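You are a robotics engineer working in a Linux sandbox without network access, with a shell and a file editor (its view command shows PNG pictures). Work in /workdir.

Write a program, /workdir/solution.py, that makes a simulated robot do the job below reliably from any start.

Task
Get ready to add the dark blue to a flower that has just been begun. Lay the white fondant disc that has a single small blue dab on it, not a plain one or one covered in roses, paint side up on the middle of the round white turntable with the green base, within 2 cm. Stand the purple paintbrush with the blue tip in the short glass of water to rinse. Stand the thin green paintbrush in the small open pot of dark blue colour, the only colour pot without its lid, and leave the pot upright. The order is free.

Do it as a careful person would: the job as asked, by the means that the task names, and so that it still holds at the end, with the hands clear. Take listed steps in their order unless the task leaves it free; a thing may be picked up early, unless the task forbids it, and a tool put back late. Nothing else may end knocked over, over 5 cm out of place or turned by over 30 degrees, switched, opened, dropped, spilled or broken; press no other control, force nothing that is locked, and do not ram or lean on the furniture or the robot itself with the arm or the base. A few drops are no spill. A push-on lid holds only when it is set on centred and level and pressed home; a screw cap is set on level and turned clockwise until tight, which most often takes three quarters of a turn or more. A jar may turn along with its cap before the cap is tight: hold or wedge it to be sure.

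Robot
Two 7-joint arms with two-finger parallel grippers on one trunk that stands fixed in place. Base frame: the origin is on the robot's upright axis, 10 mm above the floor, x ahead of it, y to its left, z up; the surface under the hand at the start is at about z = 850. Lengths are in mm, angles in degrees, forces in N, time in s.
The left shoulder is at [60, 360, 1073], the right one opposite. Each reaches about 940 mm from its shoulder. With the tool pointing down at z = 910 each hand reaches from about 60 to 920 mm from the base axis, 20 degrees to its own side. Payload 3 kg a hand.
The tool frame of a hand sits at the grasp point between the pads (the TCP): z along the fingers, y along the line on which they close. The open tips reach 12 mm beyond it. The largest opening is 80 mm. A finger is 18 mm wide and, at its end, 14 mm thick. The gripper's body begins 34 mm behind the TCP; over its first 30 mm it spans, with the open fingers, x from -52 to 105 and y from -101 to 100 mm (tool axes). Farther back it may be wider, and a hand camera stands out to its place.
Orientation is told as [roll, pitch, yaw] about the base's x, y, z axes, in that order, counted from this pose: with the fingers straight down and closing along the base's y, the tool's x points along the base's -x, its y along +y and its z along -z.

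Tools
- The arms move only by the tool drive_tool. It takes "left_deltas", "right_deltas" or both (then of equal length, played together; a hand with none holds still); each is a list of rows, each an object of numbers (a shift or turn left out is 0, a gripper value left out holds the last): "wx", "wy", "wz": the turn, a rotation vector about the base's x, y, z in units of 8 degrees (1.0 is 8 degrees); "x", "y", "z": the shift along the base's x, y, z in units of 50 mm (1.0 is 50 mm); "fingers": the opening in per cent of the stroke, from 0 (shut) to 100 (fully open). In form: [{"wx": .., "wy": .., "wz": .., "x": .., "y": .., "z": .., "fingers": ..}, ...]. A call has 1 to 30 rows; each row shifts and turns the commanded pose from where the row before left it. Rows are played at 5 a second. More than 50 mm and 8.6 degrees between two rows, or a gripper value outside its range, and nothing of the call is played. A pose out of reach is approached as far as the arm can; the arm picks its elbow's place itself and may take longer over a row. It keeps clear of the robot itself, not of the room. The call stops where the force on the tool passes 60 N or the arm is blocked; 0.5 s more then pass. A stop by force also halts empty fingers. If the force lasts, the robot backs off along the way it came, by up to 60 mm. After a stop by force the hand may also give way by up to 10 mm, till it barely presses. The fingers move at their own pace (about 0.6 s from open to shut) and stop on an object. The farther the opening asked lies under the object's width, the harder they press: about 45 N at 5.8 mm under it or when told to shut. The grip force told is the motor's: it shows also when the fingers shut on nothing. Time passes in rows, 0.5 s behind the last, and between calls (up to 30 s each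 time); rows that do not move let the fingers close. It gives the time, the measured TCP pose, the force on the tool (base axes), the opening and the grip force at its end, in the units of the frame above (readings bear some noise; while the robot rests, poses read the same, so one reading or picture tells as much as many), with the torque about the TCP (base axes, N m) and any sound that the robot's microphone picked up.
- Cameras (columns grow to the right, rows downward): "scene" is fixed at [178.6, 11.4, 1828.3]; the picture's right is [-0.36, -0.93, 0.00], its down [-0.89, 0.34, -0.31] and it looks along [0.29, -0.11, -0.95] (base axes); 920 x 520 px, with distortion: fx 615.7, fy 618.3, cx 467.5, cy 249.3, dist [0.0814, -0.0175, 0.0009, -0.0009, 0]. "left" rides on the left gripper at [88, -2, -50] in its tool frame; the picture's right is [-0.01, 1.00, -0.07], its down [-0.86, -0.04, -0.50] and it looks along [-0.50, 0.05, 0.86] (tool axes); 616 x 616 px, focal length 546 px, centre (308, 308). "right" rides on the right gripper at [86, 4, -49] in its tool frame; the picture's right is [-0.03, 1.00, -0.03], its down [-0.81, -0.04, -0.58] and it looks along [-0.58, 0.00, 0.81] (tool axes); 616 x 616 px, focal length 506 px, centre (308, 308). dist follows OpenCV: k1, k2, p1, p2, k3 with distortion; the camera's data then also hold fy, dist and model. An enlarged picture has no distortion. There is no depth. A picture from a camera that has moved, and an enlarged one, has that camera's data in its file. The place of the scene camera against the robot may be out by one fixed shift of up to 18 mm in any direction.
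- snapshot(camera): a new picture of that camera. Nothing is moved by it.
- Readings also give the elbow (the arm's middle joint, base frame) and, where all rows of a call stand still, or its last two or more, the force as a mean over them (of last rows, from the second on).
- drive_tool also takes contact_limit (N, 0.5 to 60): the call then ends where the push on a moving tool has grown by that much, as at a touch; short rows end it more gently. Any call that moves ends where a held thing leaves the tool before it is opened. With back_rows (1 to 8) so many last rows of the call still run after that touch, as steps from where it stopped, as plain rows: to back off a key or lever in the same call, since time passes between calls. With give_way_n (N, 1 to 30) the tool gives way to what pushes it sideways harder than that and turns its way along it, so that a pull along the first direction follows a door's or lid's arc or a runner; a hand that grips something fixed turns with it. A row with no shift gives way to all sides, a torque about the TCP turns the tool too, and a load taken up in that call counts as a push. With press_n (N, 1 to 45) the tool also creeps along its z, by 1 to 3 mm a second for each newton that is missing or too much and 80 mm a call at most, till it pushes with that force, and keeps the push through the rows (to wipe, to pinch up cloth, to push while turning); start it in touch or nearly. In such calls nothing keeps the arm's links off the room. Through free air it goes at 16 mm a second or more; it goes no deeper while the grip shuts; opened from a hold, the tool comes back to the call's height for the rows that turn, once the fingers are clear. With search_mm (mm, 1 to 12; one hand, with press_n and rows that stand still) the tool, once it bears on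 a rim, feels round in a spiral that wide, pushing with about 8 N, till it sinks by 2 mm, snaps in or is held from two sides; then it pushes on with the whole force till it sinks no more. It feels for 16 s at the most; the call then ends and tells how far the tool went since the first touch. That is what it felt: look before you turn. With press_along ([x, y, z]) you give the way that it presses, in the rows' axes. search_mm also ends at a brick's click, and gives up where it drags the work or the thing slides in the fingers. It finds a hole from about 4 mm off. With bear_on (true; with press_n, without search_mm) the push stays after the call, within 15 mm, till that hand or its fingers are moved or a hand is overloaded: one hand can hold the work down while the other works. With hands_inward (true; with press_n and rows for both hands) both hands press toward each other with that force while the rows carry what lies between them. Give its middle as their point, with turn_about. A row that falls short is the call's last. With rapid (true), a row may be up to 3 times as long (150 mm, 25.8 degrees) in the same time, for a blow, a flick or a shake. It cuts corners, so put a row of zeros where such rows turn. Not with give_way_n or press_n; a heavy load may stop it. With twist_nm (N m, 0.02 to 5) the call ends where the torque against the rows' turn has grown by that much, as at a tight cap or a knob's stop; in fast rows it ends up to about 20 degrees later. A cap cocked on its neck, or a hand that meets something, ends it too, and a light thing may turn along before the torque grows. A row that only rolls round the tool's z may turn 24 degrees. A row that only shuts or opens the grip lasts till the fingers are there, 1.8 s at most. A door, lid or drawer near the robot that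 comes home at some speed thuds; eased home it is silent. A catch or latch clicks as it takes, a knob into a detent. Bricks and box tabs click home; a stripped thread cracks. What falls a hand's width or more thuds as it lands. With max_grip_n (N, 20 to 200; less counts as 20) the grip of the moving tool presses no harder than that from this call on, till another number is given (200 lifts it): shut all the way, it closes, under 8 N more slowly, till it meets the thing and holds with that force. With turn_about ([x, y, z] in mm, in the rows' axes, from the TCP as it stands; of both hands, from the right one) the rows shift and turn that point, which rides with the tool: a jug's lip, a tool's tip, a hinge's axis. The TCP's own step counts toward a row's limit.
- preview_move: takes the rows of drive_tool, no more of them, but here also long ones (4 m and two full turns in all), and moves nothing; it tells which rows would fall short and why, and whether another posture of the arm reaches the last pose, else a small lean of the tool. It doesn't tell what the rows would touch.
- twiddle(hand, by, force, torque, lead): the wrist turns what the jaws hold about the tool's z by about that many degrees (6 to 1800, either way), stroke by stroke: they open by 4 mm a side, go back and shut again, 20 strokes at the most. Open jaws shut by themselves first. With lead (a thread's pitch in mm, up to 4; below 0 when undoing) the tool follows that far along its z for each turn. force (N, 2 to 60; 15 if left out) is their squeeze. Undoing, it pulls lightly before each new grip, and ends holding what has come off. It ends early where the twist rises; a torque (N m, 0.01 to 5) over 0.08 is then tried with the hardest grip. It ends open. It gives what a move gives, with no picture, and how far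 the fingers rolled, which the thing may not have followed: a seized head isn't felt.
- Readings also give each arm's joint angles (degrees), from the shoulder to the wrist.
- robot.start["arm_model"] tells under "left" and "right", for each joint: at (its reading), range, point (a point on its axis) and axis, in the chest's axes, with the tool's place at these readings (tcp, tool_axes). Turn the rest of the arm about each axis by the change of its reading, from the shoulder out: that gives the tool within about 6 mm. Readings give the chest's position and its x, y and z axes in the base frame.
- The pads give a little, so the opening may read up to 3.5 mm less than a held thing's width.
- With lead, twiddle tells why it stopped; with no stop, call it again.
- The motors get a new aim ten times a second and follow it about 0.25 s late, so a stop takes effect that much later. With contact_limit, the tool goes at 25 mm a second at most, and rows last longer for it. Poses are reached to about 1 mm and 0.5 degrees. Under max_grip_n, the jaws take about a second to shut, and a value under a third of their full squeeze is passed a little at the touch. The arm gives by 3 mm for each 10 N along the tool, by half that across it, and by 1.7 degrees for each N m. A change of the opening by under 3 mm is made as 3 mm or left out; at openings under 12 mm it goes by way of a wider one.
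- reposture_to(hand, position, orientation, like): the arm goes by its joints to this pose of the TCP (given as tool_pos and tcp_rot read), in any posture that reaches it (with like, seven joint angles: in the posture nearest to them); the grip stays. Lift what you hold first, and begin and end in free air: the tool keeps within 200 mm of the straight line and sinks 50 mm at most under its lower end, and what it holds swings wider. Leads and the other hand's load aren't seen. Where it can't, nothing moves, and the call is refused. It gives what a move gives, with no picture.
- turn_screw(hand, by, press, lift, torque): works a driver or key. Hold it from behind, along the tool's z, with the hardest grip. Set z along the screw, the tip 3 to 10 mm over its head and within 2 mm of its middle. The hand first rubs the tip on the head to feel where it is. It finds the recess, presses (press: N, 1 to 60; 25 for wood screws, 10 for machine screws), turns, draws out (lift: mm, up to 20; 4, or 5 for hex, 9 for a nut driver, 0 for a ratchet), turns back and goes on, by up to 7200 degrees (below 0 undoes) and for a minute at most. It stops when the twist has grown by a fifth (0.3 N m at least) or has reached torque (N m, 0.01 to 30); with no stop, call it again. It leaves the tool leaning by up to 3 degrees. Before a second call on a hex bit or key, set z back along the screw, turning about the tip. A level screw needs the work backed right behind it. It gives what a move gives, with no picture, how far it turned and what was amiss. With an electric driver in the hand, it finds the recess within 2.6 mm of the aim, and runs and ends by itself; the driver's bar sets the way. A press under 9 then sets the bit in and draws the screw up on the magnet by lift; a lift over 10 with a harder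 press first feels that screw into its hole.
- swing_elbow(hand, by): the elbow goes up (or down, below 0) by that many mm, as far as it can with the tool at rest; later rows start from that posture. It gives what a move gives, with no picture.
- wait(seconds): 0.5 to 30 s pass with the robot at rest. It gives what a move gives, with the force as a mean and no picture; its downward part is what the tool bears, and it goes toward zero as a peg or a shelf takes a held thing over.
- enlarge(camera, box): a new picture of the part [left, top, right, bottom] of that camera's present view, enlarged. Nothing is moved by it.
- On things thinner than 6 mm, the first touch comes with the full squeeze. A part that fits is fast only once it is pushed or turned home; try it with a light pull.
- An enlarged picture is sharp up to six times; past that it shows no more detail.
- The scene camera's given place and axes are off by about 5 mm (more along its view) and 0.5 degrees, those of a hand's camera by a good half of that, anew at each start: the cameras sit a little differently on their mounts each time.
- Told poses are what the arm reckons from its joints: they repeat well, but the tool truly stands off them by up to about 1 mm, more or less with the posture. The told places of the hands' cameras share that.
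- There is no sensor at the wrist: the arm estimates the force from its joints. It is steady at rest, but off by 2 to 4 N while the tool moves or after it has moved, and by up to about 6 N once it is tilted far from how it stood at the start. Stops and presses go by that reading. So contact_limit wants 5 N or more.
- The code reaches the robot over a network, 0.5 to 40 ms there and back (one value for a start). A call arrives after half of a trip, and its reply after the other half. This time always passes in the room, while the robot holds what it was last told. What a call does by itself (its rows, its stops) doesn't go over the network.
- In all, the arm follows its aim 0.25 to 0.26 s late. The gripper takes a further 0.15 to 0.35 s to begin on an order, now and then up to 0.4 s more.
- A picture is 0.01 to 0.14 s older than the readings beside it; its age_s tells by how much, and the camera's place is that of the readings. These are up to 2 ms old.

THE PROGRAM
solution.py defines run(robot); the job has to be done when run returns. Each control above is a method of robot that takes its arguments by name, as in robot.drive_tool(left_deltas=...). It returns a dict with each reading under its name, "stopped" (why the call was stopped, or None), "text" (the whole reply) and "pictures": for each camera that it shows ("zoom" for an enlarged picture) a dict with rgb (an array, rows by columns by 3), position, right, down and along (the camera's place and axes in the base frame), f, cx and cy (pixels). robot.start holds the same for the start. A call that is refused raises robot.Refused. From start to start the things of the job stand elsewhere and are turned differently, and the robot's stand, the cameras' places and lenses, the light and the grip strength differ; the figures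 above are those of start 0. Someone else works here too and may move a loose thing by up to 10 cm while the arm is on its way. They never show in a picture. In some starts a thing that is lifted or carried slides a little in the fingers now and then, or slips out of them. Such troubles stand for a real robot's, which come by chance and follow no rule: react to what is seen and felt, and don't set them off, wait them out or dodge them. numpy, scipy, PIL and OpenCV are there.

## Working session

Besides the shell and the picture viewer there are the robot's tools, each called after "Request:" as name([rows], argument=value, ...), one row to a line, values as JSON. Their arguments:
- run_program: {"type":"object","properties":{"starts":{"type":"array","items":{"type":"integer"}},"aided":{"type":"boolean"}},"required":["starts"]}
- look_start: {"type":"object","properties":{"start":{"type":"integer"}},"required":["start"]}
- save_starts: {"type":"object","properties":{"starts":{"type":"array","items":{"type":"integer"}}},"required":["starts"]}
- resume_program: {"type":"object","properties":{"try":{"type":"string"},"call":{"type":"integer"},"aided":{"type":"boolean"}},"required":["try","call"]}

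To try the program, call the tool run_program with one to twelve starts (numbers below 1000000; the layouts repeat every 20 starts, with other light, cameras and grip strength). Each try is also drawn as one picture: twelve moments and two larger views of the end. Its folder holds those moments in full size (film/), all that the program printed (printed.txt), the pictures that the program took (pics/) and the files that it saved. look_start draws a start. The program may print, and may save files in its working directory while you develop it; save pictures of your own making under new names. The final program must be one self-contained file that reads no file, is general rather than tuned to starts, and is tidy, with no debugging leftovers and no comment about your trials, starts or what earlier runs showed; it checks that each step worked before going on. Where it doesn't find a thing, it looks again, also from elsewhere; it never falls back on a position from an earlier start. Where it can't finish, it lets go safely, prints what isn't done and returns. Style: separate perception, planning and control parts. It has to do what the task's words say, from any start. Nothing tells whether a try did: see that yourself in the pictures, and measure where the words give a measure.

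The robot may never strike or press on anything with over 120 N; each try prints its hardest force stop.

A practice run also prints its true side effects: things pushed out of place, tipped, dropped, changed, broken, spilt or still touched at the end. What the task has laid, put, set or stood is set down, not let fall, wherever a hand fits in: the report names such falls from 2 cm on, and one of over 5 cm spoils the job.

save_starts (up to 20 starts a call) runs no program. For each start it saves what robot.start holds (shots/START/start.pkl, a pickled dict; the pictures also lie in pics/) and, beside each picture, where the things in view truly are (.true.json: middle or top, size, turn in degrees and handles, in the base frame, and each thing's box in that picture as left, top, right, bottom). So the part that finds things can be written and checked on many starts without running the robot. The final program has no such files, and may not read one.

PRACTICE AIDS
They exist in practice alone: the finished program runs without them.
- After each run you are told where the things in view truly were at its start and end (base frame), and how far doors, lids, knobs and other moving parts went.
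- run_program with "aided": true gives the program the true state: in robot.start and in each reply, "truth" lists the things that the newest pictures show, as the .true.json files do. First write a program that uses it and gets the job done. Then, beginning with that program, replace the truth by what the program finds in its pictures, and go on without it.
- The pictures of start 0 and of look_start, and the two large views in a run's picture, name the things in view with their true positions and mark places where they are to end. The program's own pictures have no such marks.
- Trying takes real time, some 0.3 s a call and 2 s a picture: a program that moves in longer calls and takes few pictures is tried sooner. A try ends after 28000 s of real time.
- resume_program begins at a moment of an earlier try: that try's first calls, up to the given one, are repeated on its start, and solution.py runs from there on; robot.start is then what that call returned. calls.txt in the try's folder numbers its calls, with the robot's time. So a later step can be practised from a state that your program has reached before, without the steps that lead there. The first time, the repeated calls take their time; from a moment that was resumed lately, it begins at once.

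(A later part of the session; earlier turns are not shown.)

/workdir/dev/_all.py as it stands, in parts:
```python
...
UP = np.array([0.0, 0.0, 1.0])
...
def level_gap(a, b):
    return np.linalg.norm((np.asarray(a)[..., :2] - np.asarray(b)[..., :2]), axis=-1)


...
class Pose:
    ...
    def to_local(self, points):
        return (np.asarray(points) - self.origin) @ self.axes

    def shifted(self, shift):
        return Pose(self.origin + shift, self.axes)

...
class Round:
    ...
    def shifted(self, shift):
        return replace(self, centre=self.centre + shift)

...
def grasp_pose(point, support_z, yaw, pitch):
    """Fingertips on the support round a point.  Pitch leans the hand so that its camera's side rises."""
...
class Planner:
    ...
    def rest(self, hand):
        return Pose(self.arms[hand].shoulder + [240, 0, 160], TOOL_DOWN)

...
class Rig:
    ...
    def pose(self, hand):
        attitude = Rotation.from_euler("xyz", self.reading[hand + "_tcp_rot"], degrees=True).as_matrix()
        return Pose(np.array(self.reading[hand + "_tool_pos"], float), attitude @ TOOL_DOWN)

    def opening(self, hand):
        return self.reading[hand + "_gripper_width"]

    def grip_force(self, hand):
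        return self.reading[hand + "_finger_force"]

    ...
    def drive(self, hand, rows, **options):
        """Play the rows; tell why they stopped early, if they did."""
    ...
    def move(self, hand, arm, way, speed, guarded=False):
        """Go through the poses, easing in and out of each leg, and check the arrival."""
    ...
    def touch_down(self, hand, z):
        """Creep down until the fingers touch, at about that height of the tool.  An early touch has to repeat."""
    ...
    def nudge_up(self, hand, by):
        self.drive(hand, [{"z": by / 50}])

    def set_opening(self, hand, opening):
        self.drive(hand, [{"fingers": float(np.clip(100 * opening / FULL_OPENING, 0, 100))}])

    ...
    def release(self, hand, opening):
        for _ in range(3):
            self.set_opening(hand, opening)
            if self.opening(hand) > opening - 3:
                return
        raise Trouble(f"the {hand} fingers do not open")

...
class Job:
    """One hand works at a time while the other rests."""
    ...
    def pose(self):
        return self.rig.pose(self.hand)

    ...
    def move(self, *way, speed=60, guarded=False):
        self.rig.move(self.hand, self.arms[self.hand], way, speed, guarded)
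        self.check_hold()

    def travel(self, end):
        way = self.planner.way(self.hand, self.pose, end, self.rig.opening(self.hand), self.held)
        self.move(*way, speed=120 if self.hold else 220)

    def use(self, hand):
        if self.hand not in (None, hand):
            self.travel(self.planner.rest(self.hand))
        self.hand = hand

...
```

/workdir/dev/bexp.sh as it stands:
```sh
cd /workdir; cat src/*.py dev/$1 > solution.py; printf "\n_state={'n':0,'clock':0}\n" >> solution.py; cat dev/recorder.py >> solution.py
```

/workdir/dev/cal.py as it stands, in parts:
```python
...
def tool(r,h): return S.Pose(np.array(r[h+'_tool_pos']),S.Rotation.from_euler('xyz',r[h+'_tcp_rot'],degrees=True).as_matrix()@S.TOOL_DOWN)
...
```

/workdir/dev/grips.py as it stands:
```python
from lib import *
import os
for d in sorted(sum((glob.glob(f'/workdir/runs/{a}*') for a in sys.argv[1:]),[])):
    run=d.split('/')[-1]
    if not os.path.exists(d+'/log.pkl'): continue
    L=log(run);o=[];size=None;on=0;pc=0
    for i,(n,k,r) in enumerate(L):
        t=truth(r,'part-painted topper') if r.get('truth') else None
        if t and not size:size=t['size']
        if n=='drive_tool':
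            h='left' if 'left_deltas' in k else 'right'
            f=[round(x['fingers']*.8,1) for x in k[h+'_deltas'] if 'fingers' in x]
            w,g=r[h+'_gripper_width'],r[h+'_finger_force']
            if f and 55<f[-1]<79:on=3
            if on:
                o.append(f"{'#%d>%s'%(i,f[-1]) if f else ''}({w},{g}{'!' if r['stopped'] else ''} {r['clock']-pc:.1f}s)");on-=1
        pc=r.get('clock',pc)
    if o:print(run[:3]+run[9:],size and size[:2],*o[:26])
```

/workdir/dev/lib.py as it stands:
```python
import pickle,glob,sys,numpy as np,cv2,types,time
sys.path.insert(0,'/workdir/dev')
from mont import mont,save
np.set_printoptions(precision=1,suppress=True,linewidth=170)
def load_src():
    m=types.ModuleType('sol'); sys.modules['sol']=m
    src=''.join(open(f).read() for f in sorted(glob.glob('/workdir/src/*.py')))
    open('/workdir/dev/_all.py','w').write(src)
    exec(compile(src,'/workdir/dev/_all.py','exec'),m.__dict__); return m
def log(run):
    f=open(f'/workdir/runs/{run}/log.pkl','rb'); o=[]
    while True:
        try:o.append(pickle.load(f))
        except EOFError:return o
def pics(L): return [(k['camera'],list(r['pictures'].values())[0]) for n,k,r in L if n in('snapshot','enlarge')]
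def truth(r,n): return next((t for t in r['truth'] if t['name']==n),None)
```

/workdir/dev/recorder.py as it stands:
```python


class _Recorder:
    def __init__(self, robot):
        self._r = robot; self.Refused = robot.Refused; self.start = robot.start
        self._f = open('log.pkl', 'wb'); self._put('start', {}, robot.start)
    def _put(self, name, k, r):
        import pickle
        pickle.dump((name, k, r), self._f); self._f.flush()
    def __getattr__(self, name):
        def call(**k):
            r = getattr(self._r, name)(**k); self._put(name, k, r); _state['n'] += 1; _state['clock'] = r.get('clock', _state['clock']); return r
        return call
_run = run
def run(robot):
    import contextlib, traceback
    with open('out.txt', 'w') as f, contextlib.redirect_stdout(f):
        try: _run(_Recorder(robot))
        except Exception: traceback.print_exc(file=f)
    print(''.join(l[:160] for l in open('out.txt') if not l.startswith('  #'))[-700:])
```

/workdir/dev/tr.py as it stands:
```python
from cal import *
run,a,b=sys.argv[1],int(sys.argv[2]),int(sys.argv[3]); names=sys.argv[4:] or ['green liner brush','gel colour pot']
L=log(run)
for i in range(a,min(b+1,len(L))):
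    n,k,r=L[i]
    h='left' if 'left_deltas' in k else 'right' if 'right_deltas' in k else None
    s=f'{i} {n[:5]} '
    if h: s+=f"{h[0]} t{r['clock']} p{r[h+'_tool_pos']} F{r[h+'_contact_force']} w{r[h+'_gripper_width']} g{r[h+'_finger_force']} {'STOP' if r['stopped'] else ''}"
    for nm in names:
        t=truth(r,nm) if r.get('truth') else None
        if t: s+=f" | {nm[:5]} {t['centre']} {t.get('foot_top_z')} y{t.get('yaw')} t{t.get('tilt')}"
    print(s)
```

Request:
run_program(starts=[8,13,14,15,16,18,19,20,21], aided=true)

```text
start 8: the program ran to its end; ended at 235 s after 130 calls; force stops 0; side effects: none; picture: runs/014_start8/film.png
truly, at the start (base frame, mm): part-painted topper middle [558.0, -5.0, 854.0], turned -5.0 degrees; turntable top top [493.0, -314.0, 902.0], turned -93.0 degrees; purple paintbrush middle [694.0, -123.0, 856.0], turned -60.0 degrees; water glass middle [429.0, -78.0, 892.0], turned 5.0 degrees; green liner brush middle [521.0, 212.0, 856.0], turned -93.0 degrees; gel colour pot middle [365.0, -166.0, 870.0], turned 76.0 degrees; turntable plate middle [493.0, -314.0, 896.0], turned to -0.0 degrees (shut 0.0, open 360.0); icing turntable middle [493.0, -314.0, 871.0], turned -93.0 degrees; orange wash brush middle [654.0, -424.0, 856.0], turned 176.0 degrees; pink dusting brush middle [657.0, -470.0, 856.0], turned 172.0 degrees; gold dust pan middle [783.0, -309.0, 858.0], turned -51.0 degrees; purple lid middle [865.0, -268.0, 886.0], turned -82.0 degrees; plain topper middle [735.0, -94.0, 854.0], turned -63.0 degrees
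truly, at the end (base frame, mm): part-painted topper middle [493.0, -313.0, 904.0], turned -5.0 degrees; turntable top top [493.0, -314.0, 902.0], turned -93.0 degrees; purple paintbrush middle [446.0, -85.0, 921.0], turned 166.0 degrees; water glass middle [429.0, -78.0, 892.0], turned 5.0 degrees; green liner brush middle [338.0, -167.0, 916.0], turned -12.0 degrees; gel colour pot middle [366.0, -165.0, 870.0], turned 78.0 degrees; turntable plate middle [493.0, -314.0, 896.0], turned to -0.3 degrees (shut 0.0, open 360.0); icing turntable middle [493.0, -314.0, 871.0], turned -93.0 degrees
truly, parts that move: turntable plate turns from 0 (shut) to 360 (open) degrees: -0 at the start, -0.3 to -0 on the way, -0.3 at the end
Done: dabbed disc to turntable
Done: purple brush to water glass
Done: green brush to open colour pot

start 13: the program ran to its end; ended at 38 s after 21 calls; force stops 0; side effects: none; picture: runs/014_start13/film.png
truly, at the start (base frame, mm): part-painted topper middle [604.0, -71.0, 856.0], turned 154.0 degrees; turntable top top [538.0, -232.0, 904.0], turned -89.0 degrees; purple paintbrush middle [725.0, -27.0, 858.0], turned -56.0 degrees; water glass middle [394.0, -68.0, 894.0], turned -72.0 degrees; green liner brush middle [528.0, 294.0, 858.0], turned -89.0 degrees; gel colour pot middle [403.0, 27.0, 872.0], turned -143.0 degrees; turntable plate middle [538.0, -232.0, 899.0], turned to -0.0 degrees (shut 0.0, open 360.0); orange wash brush middle [706.0, -330.0, 858.0], turned -180.0 degrees; pink dusting brush middle [713.0, -376.0, 858.0], turned 176.0 degrees; cupcake middle [669.0, -565.0, 885.0]
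truly, at the end (base frame, mm): part-painted topper middle [604.0, -71.0, 856.0], turned 154.0 degrees; turntable top top [538.0, -232.0, 904.0], turned -89.0 degrees; purple paintbrush middle [725.0, -27.0, 858.0], turned -56.0 degrees; water glass middle [394.0, -68.0, 894.0], turned -72.0 degrees; green liner brush middle [528.0, 294.0, 858.0], turned -89.0 degrees; gel colour pot middle [403.0, 27.0, 872.0], turned -143.0 degrees; turntable plate middle [538.0, -232.0, 899.0], turned to -0.0 degrees (shut 0.0, open 360.0)
truly, parts that move: turntable plate turns from 0 (shut) to 360 (open) degrees: -0 at the start, -0 to -0 on the way, -0 at the end
^^^^^^^^
  File "solution.py", line 673, in find
    found = find_brushes(view, kind, table_z)
  File "solution.py", line 664, in find_brushes
    brush = read_brush(view, kind, points.mean(0), ways[:, 2])
  File "solution.py", line 643, in read_brush
    signs.append(in_view * (min(bristle[tuft].max(), 0.3) + min(2 * detail[ferrule].mean(), 0.1)))
                                ~~~~~~~~~~~~~~~~~^^
    return umr_maximum(a, axis, None, out, keepdims, initial, where)
ValueError: zero-size array to reduction operation maximum which has no identity

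start 14: the program ran to its end; ended at 233 s after 137 calls; force stops 0; side effects: none; picture: runs/014_start14/film.png
truly, at the start (base frame, mm): part-painted topper middle [582.0, 38.0, 859.0], turned -112.0 degrees; turntable top top [497.0, -310.0, 907.0], turned -92.0 degrees; purple paintbrush middle [696.0, -116.0, 861.0], turned -59.0 degrees; water glass middle [571.0, -116.0, 897.0], turned 25.0 degrees; green liner brush middle [519.0, 216.0, 861.0], turned -92.0 degrees; gel colour pot middle [410.0, -182.0, 875.0], turned 68.0 degrees; turntable plate middle [497.0, -310.0, 901.0], turned to 0.0 degrees (shut 0.0, open 360.0); fondant lump middle [677.0, 324.0, 868.0]; orange wash brush middle [659.0, -418.0, 861.0], turned 177.0 degrees; paint palette middle [786.0, 94.0, 864.0], turned -93.0 degrees; cocktail stick middle [793.0, 274.0, 862.0], turned -60.0 degrees; cocktail stick middle [786.0, 287.0, 862.0], turned -61.0 degrees; cocktail stick middle [800.0, 261.0, 862.0], turned -62.0 degrees; pink dusting brush middle [663.0, -464.0, 861.0], turned 173.0 degrees; cocktail stick middle [808.0, 247.0, 862.0], turned -60.0 degrees; stick dish middle [797.0, 268.0, 861.0], turned -151.0 degrees
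truly, at the end (base frame, mm): part-painted topper middle [500.0, -308.0, 909.0], turned -112.0 degrees; turntable top top [497.0, -310.0, 907.0], turned -93.0 degrees; purple paintbrush middle [585.0, -128.0, 927.0], turned 143.0 degrees; water glass middle [571.0, -116.0, 897.0], turned 25.0 degrees; green liner brush middle [400.0, -205.0, 921.0], turned 48.0 degrees; gel colour pot middle [412.0, -180.0, 875.0], turned 66.0 degrees; turntable plate middle [497.0, -310.0, 901.0], turned to -0.3 degrees (shut 0.0, open 360.0); icing turntable middle [497.0, -310.0, 876.0], turned -92.0 degrees
truly, parts that move: turntable plate turns from 0 (shut) to 360 (open) degrees: 0 at the start, -0.3 to 0 on the way, -0.3 at the end
Done: dabbed disc to turntable
Done: purple brush to water glass
Done: green brush to open colour pot

start 15: the program ran to its end; ended at 248 s after 134 calls; force stops 0; side effects: none; picture: runs/014_start15/film.png
truly, at the start (base frame, mm): part-painted topper middle [582.0, 219.0, 854.0], turned 78.0 degrees; turntable top top [539.0, -230.0, 902.0], turned -86.0 degrees; purple paintbrush middle [715.0, -16.0, 855.0], turned -53.0 degrees; water glass middle [426.0, 110.0, 892.0], turned -121.0 degrees; green liner brush middle [501.0, 294.0, 855.0], turned -86.0 degrees; gel colour pot middle [462.0, 15.0, 870.0], turned 123.0 degrees; turntable plate middle [539.0, -230.0, 896.0], turned to -0.0 degrees (shut 0.0, open 360.0); orange wash brush middle [713.0, -319.0, 855.0], turned -177.0 degrees; gold dust pan middle [794.0, -176.0, 858.0], turned -86.0 degrees; pink dusting brush middle [722.0, -365.0, 855.0], turned 179.0 degrees; plain topper middle [740.0, 25.0, 854.0], turned -120.0 degrees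; purple lid middle [903.0, -139.0, 885.0], turned -75.0 degrees; gel colour pot middle [903.0, -139.0, 870.0], turned -75.0 degrees; red lid middle [929.0, -195.0, 885.0], turned -96.0 degrees; yellow lid middle [912.0, -80.0, 885.0], turned -79.0 degrees; gel colour pot middle [929.0, -195.0, 870.0], turned -96.0 degrees
truly, at the end (base frame, mm): part-painted topper middle [539.0, -230.0, 904.0], turned 78.0 degrees; turntable top top [539.0, -230.0, 902.0], turned -86.0 degrees; purple paintbrush middle [418.0, 127.0, 921.0], turned -56.0 degrees; water glass middle [426.0, 110.0, 892.0], turned -121.0 degrees; green liner brush middle [446.0, -7.0, 916.0], turned 70.0 degrees; gel colour pot middle [463.0, 16.0, 870.0], turned 124.0 degrees; turntable plate middle [539.0, -230.0, 896.0], turned to -0.1 degrees (shut 0.0, open 360.0)
truly, parts that move: turntable plate turns from 0 (shut) to 360 (open) degrees: -0 at the start, -0.1 to -0 on the way, -0.1 at the end
Done: dabbed disc to turntable
Done: purple brush to water glass
Done: green brush to open colour pot

start 16: the program ran to its end; ended at 232 s after 135 calls; force stops 0; side effects: none; picture: runs/014_start16/film.png
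truly, at the start (base frame, mm): part-painted topper middle [623.0, 94.0, 869.0], turned -36.0 degrees; turntable top top [554.0, -265.0, 916.0], turned -86.0 degrees; purple paintbrush middle [731.0, -51.0, 870.0], turned -53.0 degrees; water glass middle [496.0, 125.0, 906.0], turned 78.0 degrees; green liner brush middle [519.0, 260.0, 870.0], turned -86.0 degrees; gel colour pot middle [416.0, -126.0, 884.0], turned 63.0 degrees; turntable plate middle [554.0, -265.0, 911.0], turned to -0.0 degrees (shut 0.0, open 360.0); fondant lump middle [664.0, 385.0, 877.0]; paint palette middle [781.0, 159.0, 874.0], turned -55.0 degrees; orange wash brush middle [726.0, -355.0, 870.0], turned -177.0 degrees
truly, at the end (base frame, mm): part-painted topper middle [553.0, -264.0, 919.0], turned -37.0 degrees; turntable top top [554.0, -265.0, 916.0], turned -86.0 degrees; purple paintbrush middle [514.0, 125.0, 936.0], turned 176.0 degrees; water glass middle [496.0, 125.0, 906.0], turned 78.0 degrees; green liner brush middle [405.0, -147.0, 930.0], turned 58.0 degrees; gel colour pot middle [418.0, -122.0, 884.0], turned 63.0 degrees; turntable plate middle [554.0, -265.0, 911.0], turned to -0.2 degrees (shut 0.0, open 360.0); icing turntable middle [554.0, -265.0, 885.0], turned -86.0 degrees
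truly, parts that move: turntable plate turns from 0 (shut) to 360 (open) degrees: -0 at the start, -0.2 to 0.1 on the way, -0.2 at the end
Done: dabbed disc to turntable
Done: purple brush to water glass
Done: green brush to open colour pot

start 18: the program ran to its end; ended at 236 s after 131 calls; force stops 0; side effects: none; picture: runs/014_start18/film.png
truly, at the start (base frame, mm): part-painted topper middle [549.0, 3.0, 871.0], turned -178.0 degrees; turntable top top [461.0, -290.0, 918.0], turned -94.0 degrees; purple paintbrush middle [665.0, -102.0, 872.0], turned -60.0 degrees; water glass middle [644.0, -293.0, 908.0], turned -118.0 degrees; green liner brush middle [496.0, 234.0, 872.0], turned -94.0 degrees; gel colour pot middle [347.0, -182.0, 886.0], turned 161.0 degrees; turntable plate middle [461.0, -290.0, 913.0], turned to -0.0 degrees (shut 0.0, open 360.0); icing turntable middle [461.0, -290.0, 887.0], turned -94.0 degrees; orange wash brush middle [621.0, -403.0, 872.0], turned 175.0 degrees; pink dusting brush middle [623.0, -448.0, 872.0], turned 171.0 degrees; paint palette middle [754.0, 101.0, 876.0], turned -61.0 degrees; plain topper middle [703.0, -63.0, 871.0], turned -84.0 degrees
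truly, at the end (base frame, mm): part-painted topper middle [462.0, -291.0, 921.0], turned -178.0 degrees; turntable top top [461.0, -291.0, 918.0], turned -94.0 degrees; purple paintbrush middle [653.0, -276.0, 938.0], turned -112.0 degrees; water glass middle [644.0, -293.0, 908.0], turned -118.0 degrees; green liner brush middle [331.0, -203.0, 929.0], turned 74.0 degrees; gel colour pot middle [348.0, -181.0, 886.0], turned 162.0 degrees; turntable plate middle [461.0, -291.0, 913.0], turned to 0.2 degrees (shut 0.0, open 360.0); icing turntable middle [461.0, -291.0, 887.0], turned -94.0 degrees
truly, parts that move: turntable plate turns from 0 (shut) to 360 (open) degrees: -0 at the start, -0 to 0.2 on the way, 0.2 at the end
Done: dabbed disc to turntable
Done: purple brush to water glass
Done: green brush to open colour pot

start 19: the program ran to its end; ended at 377 s after 227 calls; force stops 0; side effects: topper broken; picture: runs/014_start19/film.png
truly, at the start (base frame, mm): part-painted topper middle [568.0, -171.0, 854.0], turned 113.0 degrees; turntable top top [494.0, -333.0, 901.0], turned -93.0 degrees; purple paintbrush middle [696.0, -143.0, 855.0], turned -60.0 degrees; water glass middle [685.0, -386.0, 891.0], turned -80.0 degrees; green liner brush middle [524.0, 192.0, 855.0], turned -93.0 degrees; gel colour pot middle [562.0, 6.0, 869.0], turned 158.0 degrees; turntable plate middle [494.0, -333.0, 896.0], turned to -0.0 degrees (shut 0.0, open 360.0)
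truly, at the end (base frame, mm): part-painted topper middle [496.0, -333.0, 904.0], turned 94.0 degrees; turntable top top [495.0, -333.0, 901.0], turned -93.0 degrees; purple paintbrush middle [694.0, -402.0, 921.0], turned 115.0 degrees; water glass middle [685.0, -386.0, 891.0], turned -80.0 degrees; green liner brush middle [559.0, -20.0, 916.0], turned 79.0 degrees; gel colour pot middle [563.0, 7.0, 869.0], turned 156.0 degrees; turntable plate middle [495.0, -333.0, 896.0], turned to 0.6 degrees (shut 0.0, open 360.0); icing turntable middle [495.0, -333.0, 870.0], turned -93.0 degrees
truly, parts that move: turntable plate turns from 0 (shut) to 360 (open) degrees: -0 at the start, -0.2 to 0.6 on the way, 0.6 at the end
dabbed disc: the dabbed disc is not under the hand
dabbed disc: stopped in row 5 (right hand): the held thing left the tool; the commanded pose is now the measured one
dabbed disc: the dabbed disc has left the fingers
dabbed disc: the dabbed disc is not under the hand
dabbed disc: the dabbed disc is not under the hand
Done: dabbed disc to turntable
Done: purple brush to water glass
Done: green brush to open colour pot

start 20: the program ran to its end; ended at 231 s after 128 calls; force stops 0; side effects: none; picture: runs/014_start20/film.png
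truly, at the start (base frame, mm): part-painted topper middle [546.0, 40.0, 853.0], turned 44.0 degrees; turntable top top [472.0, -321.0, 900.0], turned -90.0 degrees; purple paintbrush middle [664.0, -121.0, 854.0], turned -57.0 degrees; water glass middle [481.0, -58.0, 890.0], turned -179.0 degrees; green liner brush middle [474.0, 205.0, 854.0], turned -90.0 degrees; gel colour pot middle [404.0, -39.0, 868.0], turned 111.0 degrees; turntable plate middle [472.0, -321.0, 895.0], turned to -0.0 degrees (shut 0.0, open 360.0); paint palette middle [724.0, 86.0, 858.0], turned -69.0 degrees; fondant lump middle [628.0, 318.0, 861.0]; cocktail stick middle [751.0, 287.0, 855.0], turned -23.0 degrees; cocktail stick middle [763.0, 282.0, 855.0], turned -23.0 degrees; cocktail stick middle [774.0, 277.0, 855.0], turned -24.0 degrees; stick dish middle [769.0, 280.0, 855.0], turned -113.0 degrees; cocktail stick middle [787.0, 272.0, 855.0], turned -22.0 degrees; orange wash brush middle [638.0, -424.0, 854.0], turned 179.0 degrees; gold dust pan middle [750.0, -268.0, 857.0], turned -92.0 degrees
truly, at the end (base frame, mm): part-painted topper middle [470.0, -321.0, 903.0], turned 13.0 degrees; turntable top top [472.0, -321.0, 900.0], turned -90.0 degrees; purple paintbrush middle [498.0, -65.0, 920.0], turned 167.0 degrees; water glass middle [481.0, -58.0, 890.0], turned -179.0 degrees; green liner brush middle [392.0, -63.0, 915.0], turned 58.0 degrees; gel colour pot middle [405.0, -38.0, 868.0], turned 111.0 degrees; turntable plate middle [472.0, -321.0, 895.0], turned to -0.2 degrees (shut 0.0, open 360.0); icing turntable middle [472.0, -321.0, 869.0], turned -90.0 degrees
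truly, parts that move: turntable plate turns from 0 (shut) to 360 (open) degrees: -0 at the start, -0.3 to 0.2 on the way, -0.2 at the end
Done: dabbed disc to turntable
Done: purple brush to water glass
Done: green brush to open colour pot

start 21: the program ran to its end; ended at 366 s after 200 calls; force stops 0; side effects: none; picture: runs/014_start21/film.png
truly, at the start (base frame, mm): part-painted topper middle [529.0, 24.0, 854.0], turned 60.0 degrees; turntable top top [450.0, -329.0, 902.0], turned -91.0 degrees; purple paintbrush middle [643.0, -129.0, 856.0], turned -57.0 degrees; water glass middle [393.0, -102.0, 892.0], turned 155.0 degrees; green liner brush middle [456.0, 197.0, 856.0], turned -91.0 degrees; gel colour pot middle [374.0, 17.0, 870.0], turned 155.0 degrees; turntable plate middle [450.0, -329.0, 896.0], turned to 0.0 degrees (shut 0.0, open 360.0); icing turntable middle [450.0, -329.0, 871.0], turned -91.0 degrees; fondant lump middle [611.0, 310.0, 863.0]; orange wash brush middle [615.0, -432.0, 856.0], turned 178.0 degrees; paint palette middle [712.0, 80.0, 859.0], turned -120.0 degrees; cocktail stick middle [720.0, 262.0, 857.0], turned 10.0 degrees; cocktail stick middle [733.0, 265.0, 857.0], turned 11.0 degrees; stick dish middle [739.0, 266.0, 856.0], turned -80.0 degrees; cocktail stick middle [745.0, 267.0, 857.0], turned 10.0 degrees; pink dusting brush middle [621.0, -478.0, 856.0], turned 174.0 degrees
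truly, at the end (base frame, mm): part-painted topper middle [450.0, -328.0, 904.0], turned 60.0 degrees; turntable top top [450.0, -329.0, 902.0], turned -91.0 degrees; purple paintbrush middle [410.0, -109.0, 922.0], turned 165.0 degrees; water glass middle [393.0, -102.0, 892.0], turned 155.0 degrees; green liner brush middle [355.0, 33.0, 916.0], turned -43.0 degrees; gel colour pot middle [376.0, 16.0, 870.0], turned 155.0 degrees; turntable plate middle [450.0, -329.0, 896.0], turned to 0.1 degrees (shut 0.0, open 360.0); icing turntable middle [450.0, -329.0, 871.0], turned -91.0 degrees
truly, parts that move: turntable plate turns from 0 (shut) to 360 (open) degrees: 0 at the start, 0 to 0.1 on the way, 0.1 at the end
green brush: the green brush is nowhere to be seen
Done: dabbed disc to turntable
Done: purple brush to water glass
Not done: green brush to open colour pot
```

```bash
cd /workdir/dev; python3 sm.py 014 | uniq | cut -c1-200 | grep -v "^      "; python3 grips.py 014_start19 ; python3 tr.py 014_start19 24 125 'part-painted topper' | grep -v snaps | cut -c1-150
```

```text
014_start8 rel L36 tip14.9 z5.3 pt1 | disc 1 green 35 purple 39 pot 1mm 2deg grip 4.2 F 4
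014_start13 | disc 174 green 90 purple 90 pot 0mm 0deg grip 0.2 F 3
014_start14 rel L36 tip15.7 z3.3 pt2 | disc 4 green 35 purple 38 pot 3mm -2deg grip 18.1 F 6
014_start15 rel L36 tip14.3 z5.3 pt0 | disc 0 green 35 purple 38 pot 1mm 1deg grip 4.2 F 5
014_start16 rel L37 tip15.9 z3.1 pt3 | disc 1 green 35 purple 39 pot 4mm 0deg grip 5.4 F 5
014_start18 rel L36 tip15.7 z3.3 pt1 | disc 1 green 38 purple 39 pot 1mm 1deg grip 3.8 F 3
014_start19 [#52 and): the held thing left the tool; the comma] [#75 and): the held thing left the tool; the comma] [#83 hand): the held thing left the tool; the comm] rel L36 tip15.4 z2.3 pt2 | disc 
014_start20 rel L35 tip15.1 z3.5 pt2 | disc 2 green 34 purple 39 pot 1mm 0deg grip 7.5 F 4
014_start21 rel L36 tip15.8 z2.3 pt2 | disc 1 green 34 purple 39 pot 2mm 0deg grip 7.9 F 5
01419 [68.0, 70.0] #43>67.5(66.6,3.9 1.2s) (66.4,3.3 0.7s) #45>76.7(76.5,0.0 1.2s) #46>66.7(67.0,1.8 1.1s) (67.0,2.4 0.8s) #48>75.4(75.0,0.0 0.9s) #49>65.4(66.1,4.2 1.1s) (66.1,4.2 0.8s) (66.1,3.8 1.7s) #64>67.5(68.0,0.0 1.0s) (68.0,0.0 0.8s) #66>75.5(76.0,0.0 1.1s) #67>65.5(65.8,0.2 1.9s) (65.8,0.8 0.7s) #69>73.5(73.8,0.1 1.2s) #70>63.5(59.0,19.6! 1.4s) (63.8,0.6 0.7s) (63.8,0.6 0.8s) #73>71.5(71.8,0.0 0.9s) #74>61.5(62.1,8.0 1.0s) (57.4,20.4! 0.4s) (62.1,0.5 0.8s) #79>69.8(69.6,0.0 1.1s) #80>59.9(60.5,3.4 1.0s) (60.5,3.6 0.7s) (60.5,3.3 1.8s)
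24 drive r t59.7 p[572.9, -171.9, 1040.0] F[-1.7, 1.2, -1.9] w80.0 g0.0  | part- [568.0, -171.0, 854.0] [851.0, 856.0] y113.0 t0
25 drive r t64.8 p[569.0, -171.7, 918.7] F[1.5, 1.4, 2.2] w80.0 g0.0  | part- [568.0, -171.0, 854.0] [851.0, 856.0] y113.0 t0
27 drive r t67.6 p[569.8, -171.7, 877.7] F[-1.7, 1.2, 0.9] w80.0 g0.0  | part- [641.0, -154.0, 854.0] [851.0, 856.0] y112.0 t0
29 drive r t70.2 p[569.9, -171.9, 966.3] F[-1.2, -0.1, 0.6] w80.0 g0.1  | part- [641.0, -154.0, 854.0] [851.0, 856.0] y112.0 t0
30 drive r t73.2 p[566.9, -168.3, 1041.0] F[-0.4, 2.1, -1.7] w80.0 g0.1  | part- [641.0, -154.0, 854.0] [851.0, 856.0] y112.0 t0
32 drive r t75.0 p[640.2, -152.5, 1040.8] F[-0.9, 2.8, -1.1] w80.0 g0.0  | part- [641.0, -154.0, 854.0] [851.0, 856.0] y112.0 t0
34 drive r t76.6 p[640.2, -152.5, 1040.9] F[-1.3, 2.5, -1.2] w80.0 g0.1  | part- [641.0, -154.0, 854.0] [851.0, 856.0] y112.0 t0
35 drive r t82.0 p[642.2, -154.2, 918.5] F[-2.2, 0.7, -0.9] w80.0 g0.2  | part- [641.0, -154.0, 854.0] [851.0, 856.0] y112.0 t0
37 drive r t84.8 p[641.2, -155.1, 877.0] F[-2.9, 0.9, 1.2] w80.0 g0.1  | part- [641.0, -154.0, 854.0] [851.0, 856.0] y112.0 t0
39 drive r t86.8 p[640.8, -154.7, 868.1] F[-1.8, 2.2, 1.9] w80.0 g0.0  | part- [641.0, -154.0, 854.0] [851.0, 856.0] y112.0 t0
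40 drive r t89.6 p[641.0, -154.7, 864.6] F[-3.0, 2.0, 2.4] w80.0 g0.2 STOP | part- [641.0, -154.0, 854.0] [851.0, 856.0] y112.0 t0
41 drive r t90.4 p[641.0, -154.7, 864.6] F[-3.1, 1.9, 2.5] w80.0 g0.0  | part- [641.0, -154.0, 854.0] [851.0, 856.0] y112.0 t0
43 drive r t91.6 p[640.9, -154.7, 864.6] F[-2.9, 2.1, 1.8] w66.6 g3.9  | part- [641.0, -155.0, 854.0] [852.0, 856.0] y112.0 t0
44 drive r t92.3 p[640.9, -154.6, 864.6] F[-2.9, 2.2, 1.9] w66.4 g3.3  | part- [641.0, -155.0, 854.0] [852.0, 856.0] y112.0 t0
45 drive r t93.5 p[640.9, -154.6, 864.6] F[-3.1, 2.2, 2.4] w76.5 g0.0  | part- [641.0, -155.0, 854.0] [851.0, 856.0] y112.0 t0
46 drive r t94.6 p[640.9, -154.7, 864.6] F[-3.1, 2.2, 2.4] w67.0 g1.8  | part- [641.0, -155.0, 854.0] [851.0, 856.0] y112.0 t0
47 drive r t95.4 p[640.9, -154.6, 864.6] F[-3.3, 2.1, 2.5] w67.0 g2.4  | part- [641.0, -155.0, 854.0] [851.0, 856.0] y112.0 t0
48 drive r t96.3 p[640.9, -154.6, 864.6] F[-3.1, 2.2, 2.5] w75.0 g0.0  | part- [641.0, -155.0, 854.0] [851.0, 856.0] y112.0 t0
49 drive r t97.4 p[640.9, -154.7, 864.5] F[-3.0, 2.2, 2.4] w66.1 g4.2  | part- [641.0, -155.0, 854.0] [852.0, 856.0] y112.0 t0
50 drive r t98.2 p[640.9, -154.6, 864.5] F[-3.2, 2.1, 2.4] w66.1 g4.2  | part- [641.0, -155.0, 854.0] [852.0, 856.0] y112.0 t0
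51 drive r t99.9 p[640.5, -155.3, 884.9] F[-0.9, 2.1, -3.1] w66.1 g3.8  | part- [641.0, -155.0, 874.0] [872.0, 877.0] y112.0 t0
52 drive r t101.3 p[640.7, -155.1, 963.5] F[0.8, 2.3, 0.3] w65.1 g0.1 STOP | part- [648.0, -163.0, 854.0] [852.0, 856.0] y93.0 t0
53 drive r t104.1 p[643.4, -154.1, 1041.3] F[-2.7, 1.6, -0.5] w65.1 g0.1  | part- [648.0, -163.0, 854.0] [851.0, 856.0] y93.0 t0
55 drive r t105.9 p[643.3, -154.2, 1041.1] F[-2.8, 1.7, -0.5] w80.0 g0.1  | part- [648.0, -163.0, 854.0] [851.0, 856.0] y93.0 t0
56 drive r t108.4 p[649.4, -164.2, 917.9] F[-2.0, 3.0, 0.2] w80.0 g0.0  | part- [648.0, -163.0, 854.0] [851.0, 856.0] y93.0 t0
58 drive r t111.2 p[649.2, -164.0, 877.6] F[-1.8, 0.6, 0.4] w80.0 g0.0  | part- [648.0, -163.0, 854.0] [851.0, 856.0] y93.0 t0
60 drive r t113.4 p[648.8, -163.7, 868.1] F[-1.2, 2.5, 0.8] w80.0 g0.0  | part- [648.0, -163.0, 854.0] [851.0, 856.0] y93.0 t0
61 drive r t116.3 p[648.8, -163.7, 864.6] F[-0.9, 2.9, 1.7] w80.0 g0.0 STOP | part- [648.0, -163.0, 854.0] [851.0, 856.0] y93.0 t0
62 drive r t117.0 p[648.8, -163.7, 864.6] F[-0.8, 2.9, 1.2] w80.0 g0.1  | part- [648.0, -163.0, 854.0] [851.0, 856.0] y93.0 t0
64 drive r t118.0 p[648.8, -163.7, 864.6] F[-0.8, 2.8, 1.1] w68.0 g0.0  | part- [648.0, -163.0, 854.0] [851.0, 856.0] y93.0 t0
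65 drive r t118.8 p[648.8, -163.7, 864.6] F[-0.8, 2.8, 1.0] w68.0 g0.0  | part- [648.0, -163.0, 854.0] [851.0, 856.0] y93.0 t0
66 drive r t119.9 p[648.8, -163.7, 864.6] F[-0.6, 3.2, 1.2] w76.0 g0.0  | part- [648.0, -163.0, 854.0] [851.0, 856.0] y93.0 t0
67 drive r t121.8 p[648.8, -163.7, 864.6] F[-0.5, 3.2, 1.2] w65.8 g0.2  | part- [648.0, -163.0, 854.0] [851.0, 856.0] y93.0 t0
68 drive r t122.5 p[648.8, -163.7, 864.6] F[-0.5, 3.2, 1.3] w65.8 g0.8  | part- [648.0, -163.0, 854.0] [851.0, 856.0] y93.0 t0
69 drive r t123.7 p[648.8, -163.7, 864.6] F[-0.6, 3.3, 1.2] w73.8 g0.1  | part- [648.0, -163.0, 854.0] [851.0, 856.0] y93.0 t0
70 drive r t125.1 p[648.8, -163.7, 864.6] F[-0.5, 3.2, 1.1] w59.0 g19.6 STOP | part- [647.0, -163.0, 854.0] [851.0, 856.0] y89.0 t0
71 drive r t125.8 p[648.9, -163.7, 864.7] F[-0.6, 3.2, 1.3] w63.8 g0.6  | part- [647.0, -163.0, 854.0] [851.0, 856.0] y89.0 t0
72 drive r t126.6 p[648.9, -163.7, 864.7] F[-0.6, 3.2, 1.3] w63.8 g0.6  | part- [647.0, -163.0, 854.0] [851.0, 856.0] y89.0 t0
73 drive r t127.5 p[648.9, -163.7, 864.7] F[-0.4, 3.4, 1.3] w71.8 g0.0  | part- [647.0, -163.0, 854.0] [851.0, 856.0] y89.0 t0
74 drive r t128.5 p[648.9, -163.7, 864.7] F[-0.7, 3.3, 1.7] w62.1 g8.0  | part- [650.0, -163.0, 854.0] [851.0, 856.0] y87.0 t0
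75 drive r t128.9 p[648.9, -163.7, 864.9] F[-0.7, 3.4, 2.0] w57.4 g20.4 STOP | part- [652.0, -163.0, 854.0] [851.0, 856.0] y86.0 t0
76 drive r t129.7 p[648.9, -163.7, 864.9] F[-0.8, 3.4, 1.9] w62.1 g0.5  | part- [652.0, -163.0, 854.0] [851.0, 856.0] y86.0 t0
77 drive r t130.9 p[648.9, -163.7, 864.9] F[-0.9, 3.4, 1.9] w61.6 g1.9  | part- [656.0, -162.0, 854.0] [851.0, 856.0] y88.0 t0
78 drive r t131.7 p[648.9, -163.7, 864.9] F[-0.8, 3.4, 2.0] w61.6 g1.7  | part- [656.0, -162.0, 854.0] [851.0, 856.0] y88.0 t0
79 drive r t132.8 p[648.9, -163.7, 864.9] F[-0.8, 3.5, 1.8] w69.6 g0.0  | part- [656.0, -162.0, 854.0] [851.0, 856.0] y88.0 t0
80 drive r t133.8 p[648.9, -163.7, 864.9] F[-0.9, 3.4, 1.9] w60.5 g3.4  | part- [655.0, -162.0, 854.0] [851.0, 856.0] y88.0 t0
81 drive r t134.5 p[648.9, -163.7, 864.9] F[-0.9, 3.3, 1.8] w60.5 g3.6  | part- [655.0, -162.0, 854.0] [851.0, 856.0] y88.0 t0
82 drive r t136.3 p[648.7, -163.8, 885.1] F[-0.1, 0.6, -1.9] w60.5 g3.3  | part- [655.0, -162.0, 874.0] [872.0, 876.0] y88.0 t0
83 drive r t140.1 p[495.5, -332.5, 969.6] F[-0.9, 1.8, 0.1] w59.5 g0.0 STOP | part- [506.0, -322.0, 904.0] [901.0, 906.0] y94.0 t0
84 drive r t142.5 p[499.8, -332.6, 1087.1] F[-3.0, 3.3, -2.5] w59.5 g0.1  | part- [506.0, -322.0, 904.0] [901.0, 906.0] y94.0 t0
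86 drive r t146.4 p[484.4, -273.9, 1076.4] F[-1.0, 0.2, 0.8] w59.5 g0.1  | part- [506.0, -322.0, 904.0] [901.0, 906.0] y94.0 t0
88 drive r t153.3 p[539.2, -373.1, 1076.5] F[-1.5, 1.7, 0.1] w59.5 g0.2  | part- [506.0, -322.0, 904.0] [901.0, 906.0] y94.0 t0
89 drive r t154.1 p[539.3, -373.2, 1076.6] F[-1.6, 2.9, -0.4] w59.5 g0.0  | part- [506.0, -322.0, 904.0] [901.0, 906.0] y94.0 t0
91 drive r t157.7 p[492.2, -330.2, 1041.2] F[-0.2, 2.9, 0.4] w59.5 g0.1  | part- [506.0, -322.0, 904.0] [901.0, 906.0] y94.0 t0
93 drive r t159.6 p[492.3, -330.1, 1041.1] F[0.1, 2.1, 0.1] w79.5 g0.1  | part- [506.0, -322.0, 904.0] [901.0, 906.0] y94.0 t0
94 drive r t161.9 p[507.1, -321.0, 968.0] F[-1.7, 3.9, 0.0] w79.5 g0.0  | part- [506.0, -322.0, 904.0] [901.0, 906.0] y94.0 t0
96 drive r t164.4 p[491.5, -331.2, 1087.1] F[-1.4, 1.0, -0.4] w79.5 g0.0  | part- [506.0, -322.0, 904.0] [901.0, 906.0] y94.0 t0
98 drive r t169.4 p[438.5, -353.1, 1076.0] F[0.4, 3.7, -1.0] w79.5 g0.1  | part- [506.0, -322.0, 904.0] [901.0, 906.0] y94.0 t0
100 drive r t173.7 p[486.8, -273.3, 1077.5] F[-2.8, 2.6, -0.2] w79.5 g0.0  | part- [506.0, -322.0, 904.0] [901.0, 906.0] y94.0 t0
102 drive r t175.9 p[507.5, -324.7, 1091.5] F[-1.6, 2.6, -1.5] w79.5 g0.0  | part- [506.0, -322.0, 904.0] [901.0, 906.0] y94.0 t0
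104 drive r t177.4 p[507.5, -324.5, 1091.5] F[-1.6, 2.7, -1.4] w79.5 g0.1  | part- [506.0, -322.0, 904.0] [901.0, 906.0] y94.0 t0
105 drive r t184.0 p[507.3, -321.6, 1030.1] F[-2.8, 1.3, 0.5] w79.5 g0.0  | part- [506.0, -322.0, 904.0] [901.0, 906.0] y94.0 t0
106 drive r t185.3 p[507.8, -321.5, 967.4] F[-1.8, 2.0, 1.6] w79.5 g0.0  | part- [506.0, -322.0, 904.0] [901.0, 906.0] y94.0 t0
108 drive r t187.8 p[492.7, -331.3, 1086.5] F[-0.8, 2.2, -3.5] w79.5 g0.0  | part- [506.0, -322.0, 904.0] [901.0, 906.0] y94.0 t0
110 drive r t192.8 p[438.2, -352.8, 1077.0] F[-0.7, 1.3, -0.4] w79.5 g0.1  | part- [506.0, -322.0, 904.0] [901.0, 906.0] y94.0 t0
112 drive r t197.0 p[485.8, -274.3, 1077.2] F[-2.0, 1.0, -0.4] w79.5 g0.0  | part- [506.0, -322.0, 904.0] [901.0, 906.0] y94.0 t0
114 drive r t199.4 p[507.3, -324.5, 1090.5] F[-3.0, 2.2, -1.4] w79.5 g0.0  | part- [506.0, -322.0, 904.0] [901.0, 906.0] y94.0 t0
116 drive r t200.8 p[507.3, -324.3, 1090.7] F[-2.1, 1.1, -0.7] w79.5 g0.0  | part- [506.0, -322.0, 904.0] [901.0, 906.0] y94.0 t0
117 drive r t207.4 p[507.8, -321.6, 1033.0] F[-1.0, 0.4, 1.0] w79.5 g0.1  | part- [506.0, -322.0, 904.0] [901.0, 906.0] y94.0 t0
118 drive r t208.7 p[507.3, -321.7, 970.0] F[-1.2, 1.7, 0.6] w79.5 g0.1  | part- [506.0, -322.0, 904.0] [901.0, 906.0] y94.0 t0
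120 drive r t211.5 p[506.9, -320.0, 927.8] F[0.4, 1.9, 0.9] w79.5 g0.1  | part- [506.0, -322.0, 904.0] [901.0, 906.0] y94.0 t0
122 drive r t213.7 p[506.9, -321.2, 917.3] F[0.4, 3.3, 1.0] w79.5 g0.2  | part- [506.0, -322.0, 904.0] [901.0, 906.0] y94.0 t0
123 drive r t216.1 p[506.6, -320.9, 914.4] F[-1.4, 0.8, 0.6] w79.5 g0.1 STOP | part- [506.0, -322.0, 904.0] [901.0, 906.0] y94.0 t0
124 drive r t216.8 p[506.6, -321.0, 914.4] F[-1.3, 0.9, 0.5] w79.5 g0.0  | part- [506.0, -322.0, 904.0] [901.0, 906.0] y94.0 t0
```

```bash
cd /workdir/dev; python3 grips.py 014 | grep -v ^01419 | cut -c1-330; cat > exp_grip.py <<'E'

def T(J,n): return next((t for t in J.rig.reading['truth'] if t['name']==n),None)
def run(robot):
    J=Job(robot);P=J.planner;R=J.rig;H='right';N='part-painted topper'
    for hand in ('left','right'):J.use(hand)
    def see():
        J.travel(P.rest(H))
        R.reading['truth']=robot.snapshot(camera='scene')['truth']
    def op(w):
        t=R.reading['clock'];s=R.drive(H,[{'fingers':w/.8}]);a=f"{R.opening(H)}/{R.grip_force(H)}{'!' if s else ''}";dt=R.reading['clock']-t
        R.reading=robot.wait(seconds=.8)
        if R.grip_force(H)>.4 or dt>1.4 or s:print(f"{w:g}>{a},{dt:.1f}s>{R.opening(H)}/{R.grip_force(H)}",end='  ')
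    see();z=J.layout.table_z=T(J,N)['foot_top_z'][0]
    for i,yaw in enumerate((0,90,30,120,60,150,15,105)):
        d=T(J,N);g=grasp_pose(np.array(d['centre']),z,yaw-60,0)
        R.set_opening(H,80);J.travel(g.shifted(40*UP));J.move(g.shifted(12*UP),speed=20)
        d=T(J,N)
        if not d or level_gap(d['centre'],g.origin)>3:see();continue
        try:
            J.move(g.shifted(4*UP),speed=20,guarded=True);R.touch_down(H,g.origin[2])
        except Trouble:continue
        z0=J.pose.origin[2];R.nudge_up(H,(.4,1.2)[(i+i//2)%2])
        print(f'  # y{yaw} up{J.pose.origin[2]-z0:.1f}',end=' ')
        for w in (70,69,68,67,66,65):
            R.set_opening(H,w+10);op(w)
            if R.grip_force(H)>2:break
        g=J.pose;c0=g.to_local(T(J,N)['centre'])
        try:
            J.move(g.shifted(20*UP),speed=30);J.move(g.shifted(115*UP),g.shifted(115*UP+[0,-150,0]),g.shifted(115*UP),g.shifted(14*UP),speed=120)
            t=T(J,N);print('| end',(J.pose.to_local(t['centre'])-c0).round().tolist(),t['tilt'],R.grip_force(H))
            J.move(g.shifted(3*UP),speed=20);R.touch_down(H,z0)
        except Trouble as e:print('| LOST',str(e)[:50],(g.to_local(T(J,N)['centre'])-c0).round().tolist())
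        R.release(H,80)
E
sh bexp.sh exp_grip.py; python3 - <<'E'
from cal import *
for run,a,b in (('013_start9',41,42),('014_start19',51,52),('014_start19',82,83),('014_start19',69,78)):
    L=log(run)
    for i in (a,b):
        r=L[i][2];print(run,i,tool(r,'right').to_local(truth(r,'part-painted topper')['centre']),r['right_tcp_rot'])
for d in sorted(glob.glob('/workdir/runs/01[234]*')):
    L=log(d.split('/')[-1]);print(d[-11:],max(r.get('right_finger_force',0) for n,k,r in L),end='; ')
E
```

```text
01414 [68.0, 70.0] #33>67.5(68.1,0.1 1.2s) (68.1,0.1 0.7s) #35>75.5(75.8,0.1 1.2s) #36>65.5(61.4,18.1! 1.4s) (65.5,1.0 0.7s) (65.5,1.3 0.8s) #39>73.7(73.6,0.0 1.1s) #40>63.7(64.4,3.5 1.1s) (64.4,2.8 0.8s) #42>72.5(72.5,0.0 0.9s) #43>62.6(63.6,4.4 1.2s) (63.6,4.5 0.7s) (63.6,5.0 1.7s)
01415 [68.0, 70.0] #33>67.5(68.0,0.1 1.0s) (68.0,0.1 0.7s) #35>75.5(76.0,0.1 1.2s) #36>65.5(65.5,3.5! 1.3s) (65.5,3.8 0.8s) (65.5,4.2 1.7s)
01416 [68.0, 70.0] #33>67.5(68.2,0.4 2.2s) (64.7,2.9 1.4s) (67.9,1.8 0.7s) #37>76.2(75.8,0.0 1.1s) #38>66.2(67.0,4.0 1.0s) (67.0,3.4 0.7s) #40>75.5(75.0,0.1 1.1s) #41>65.5(66.6,4.7 0.9s) (66.6,5.3 0.7s) (66.6,5.2 1.7s)
01418 [68.0, 70.0] #33>67.5(66.9,3.5! 1.2s) (66.9,3.4 0.7s) #35>76.7(77.0,0.0 1.2s) #36>66.7(66.7,3.8! 1.3s) (66.7,3.5 0.8s) (66.7,3.5 1.7s)
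01420 [68.0, 70.0] #34>67.5(67.2,7.0! 1.2s) (67.2,7.0 0.7s) (67.2,7.2 1.7s)
01421 [68.0, 70.0] #33>67.5(68.1,0.0 1.1s) (68.1,0.0 0.8s) #35>75.5(75.8,0.0 0.9s) #36>65.5(64.8,7.9 1.3s) (64.8,7.3 0.7s) (64.8,7.5 1.7s)
0148 [68.0, 70.0] #34>67.5(65.8,3.0 1.3s) (65.8,3.5 0.7s) (65.8,4.2 1.8s)
013_start9 41 [-0.5 -0.4  9.9] [0.0, 0.0, 72.0]
013_start9 42 [-0.2 -5.7 97.1] [-0.1, 0.0, 72.0]
014_start19 51 [-0.5  0.3 10.9] [0.1, 0.1, -0.3]
014_start19 52 [ -7.3  -8.1 109.5] [0.1, 0.0, -0.3]
014_start19 82 [-6.5  1.1 11.1] [0.0, 0.0, 6.0]
014_start19 83 [-11.5   9.2  65.6] [0.1, 0.0, 6.0]
014_start19 69 [ 0.7  0.8 10.6] [0.0, 0.1, 6.0]
014_start19 78 [-7.3  0.9 10.9] [0.0, 0.1, 6.0]
012_start17 0.2; /012_start2 65.5; /012_start3 48.2; /012_start4 50.1; /012_start5 67.4; /012_start6 67.4; 013_start10 42.7; 013_start11 40.2; 013_start12 63.3; /013_start4 50.3; /013_start5 67.2; /013_start7 43.4; /013_start8 0.6; /013_start9 33.3; 014_start13 0.1; 014_start14 33.4; 014_start15 31.5; 014_start16 32.2; 014_start18 39.3; 014_start19 37.8; 014_start20 56.2; 014_start21 66.5; /014_start8 47.1; 
```

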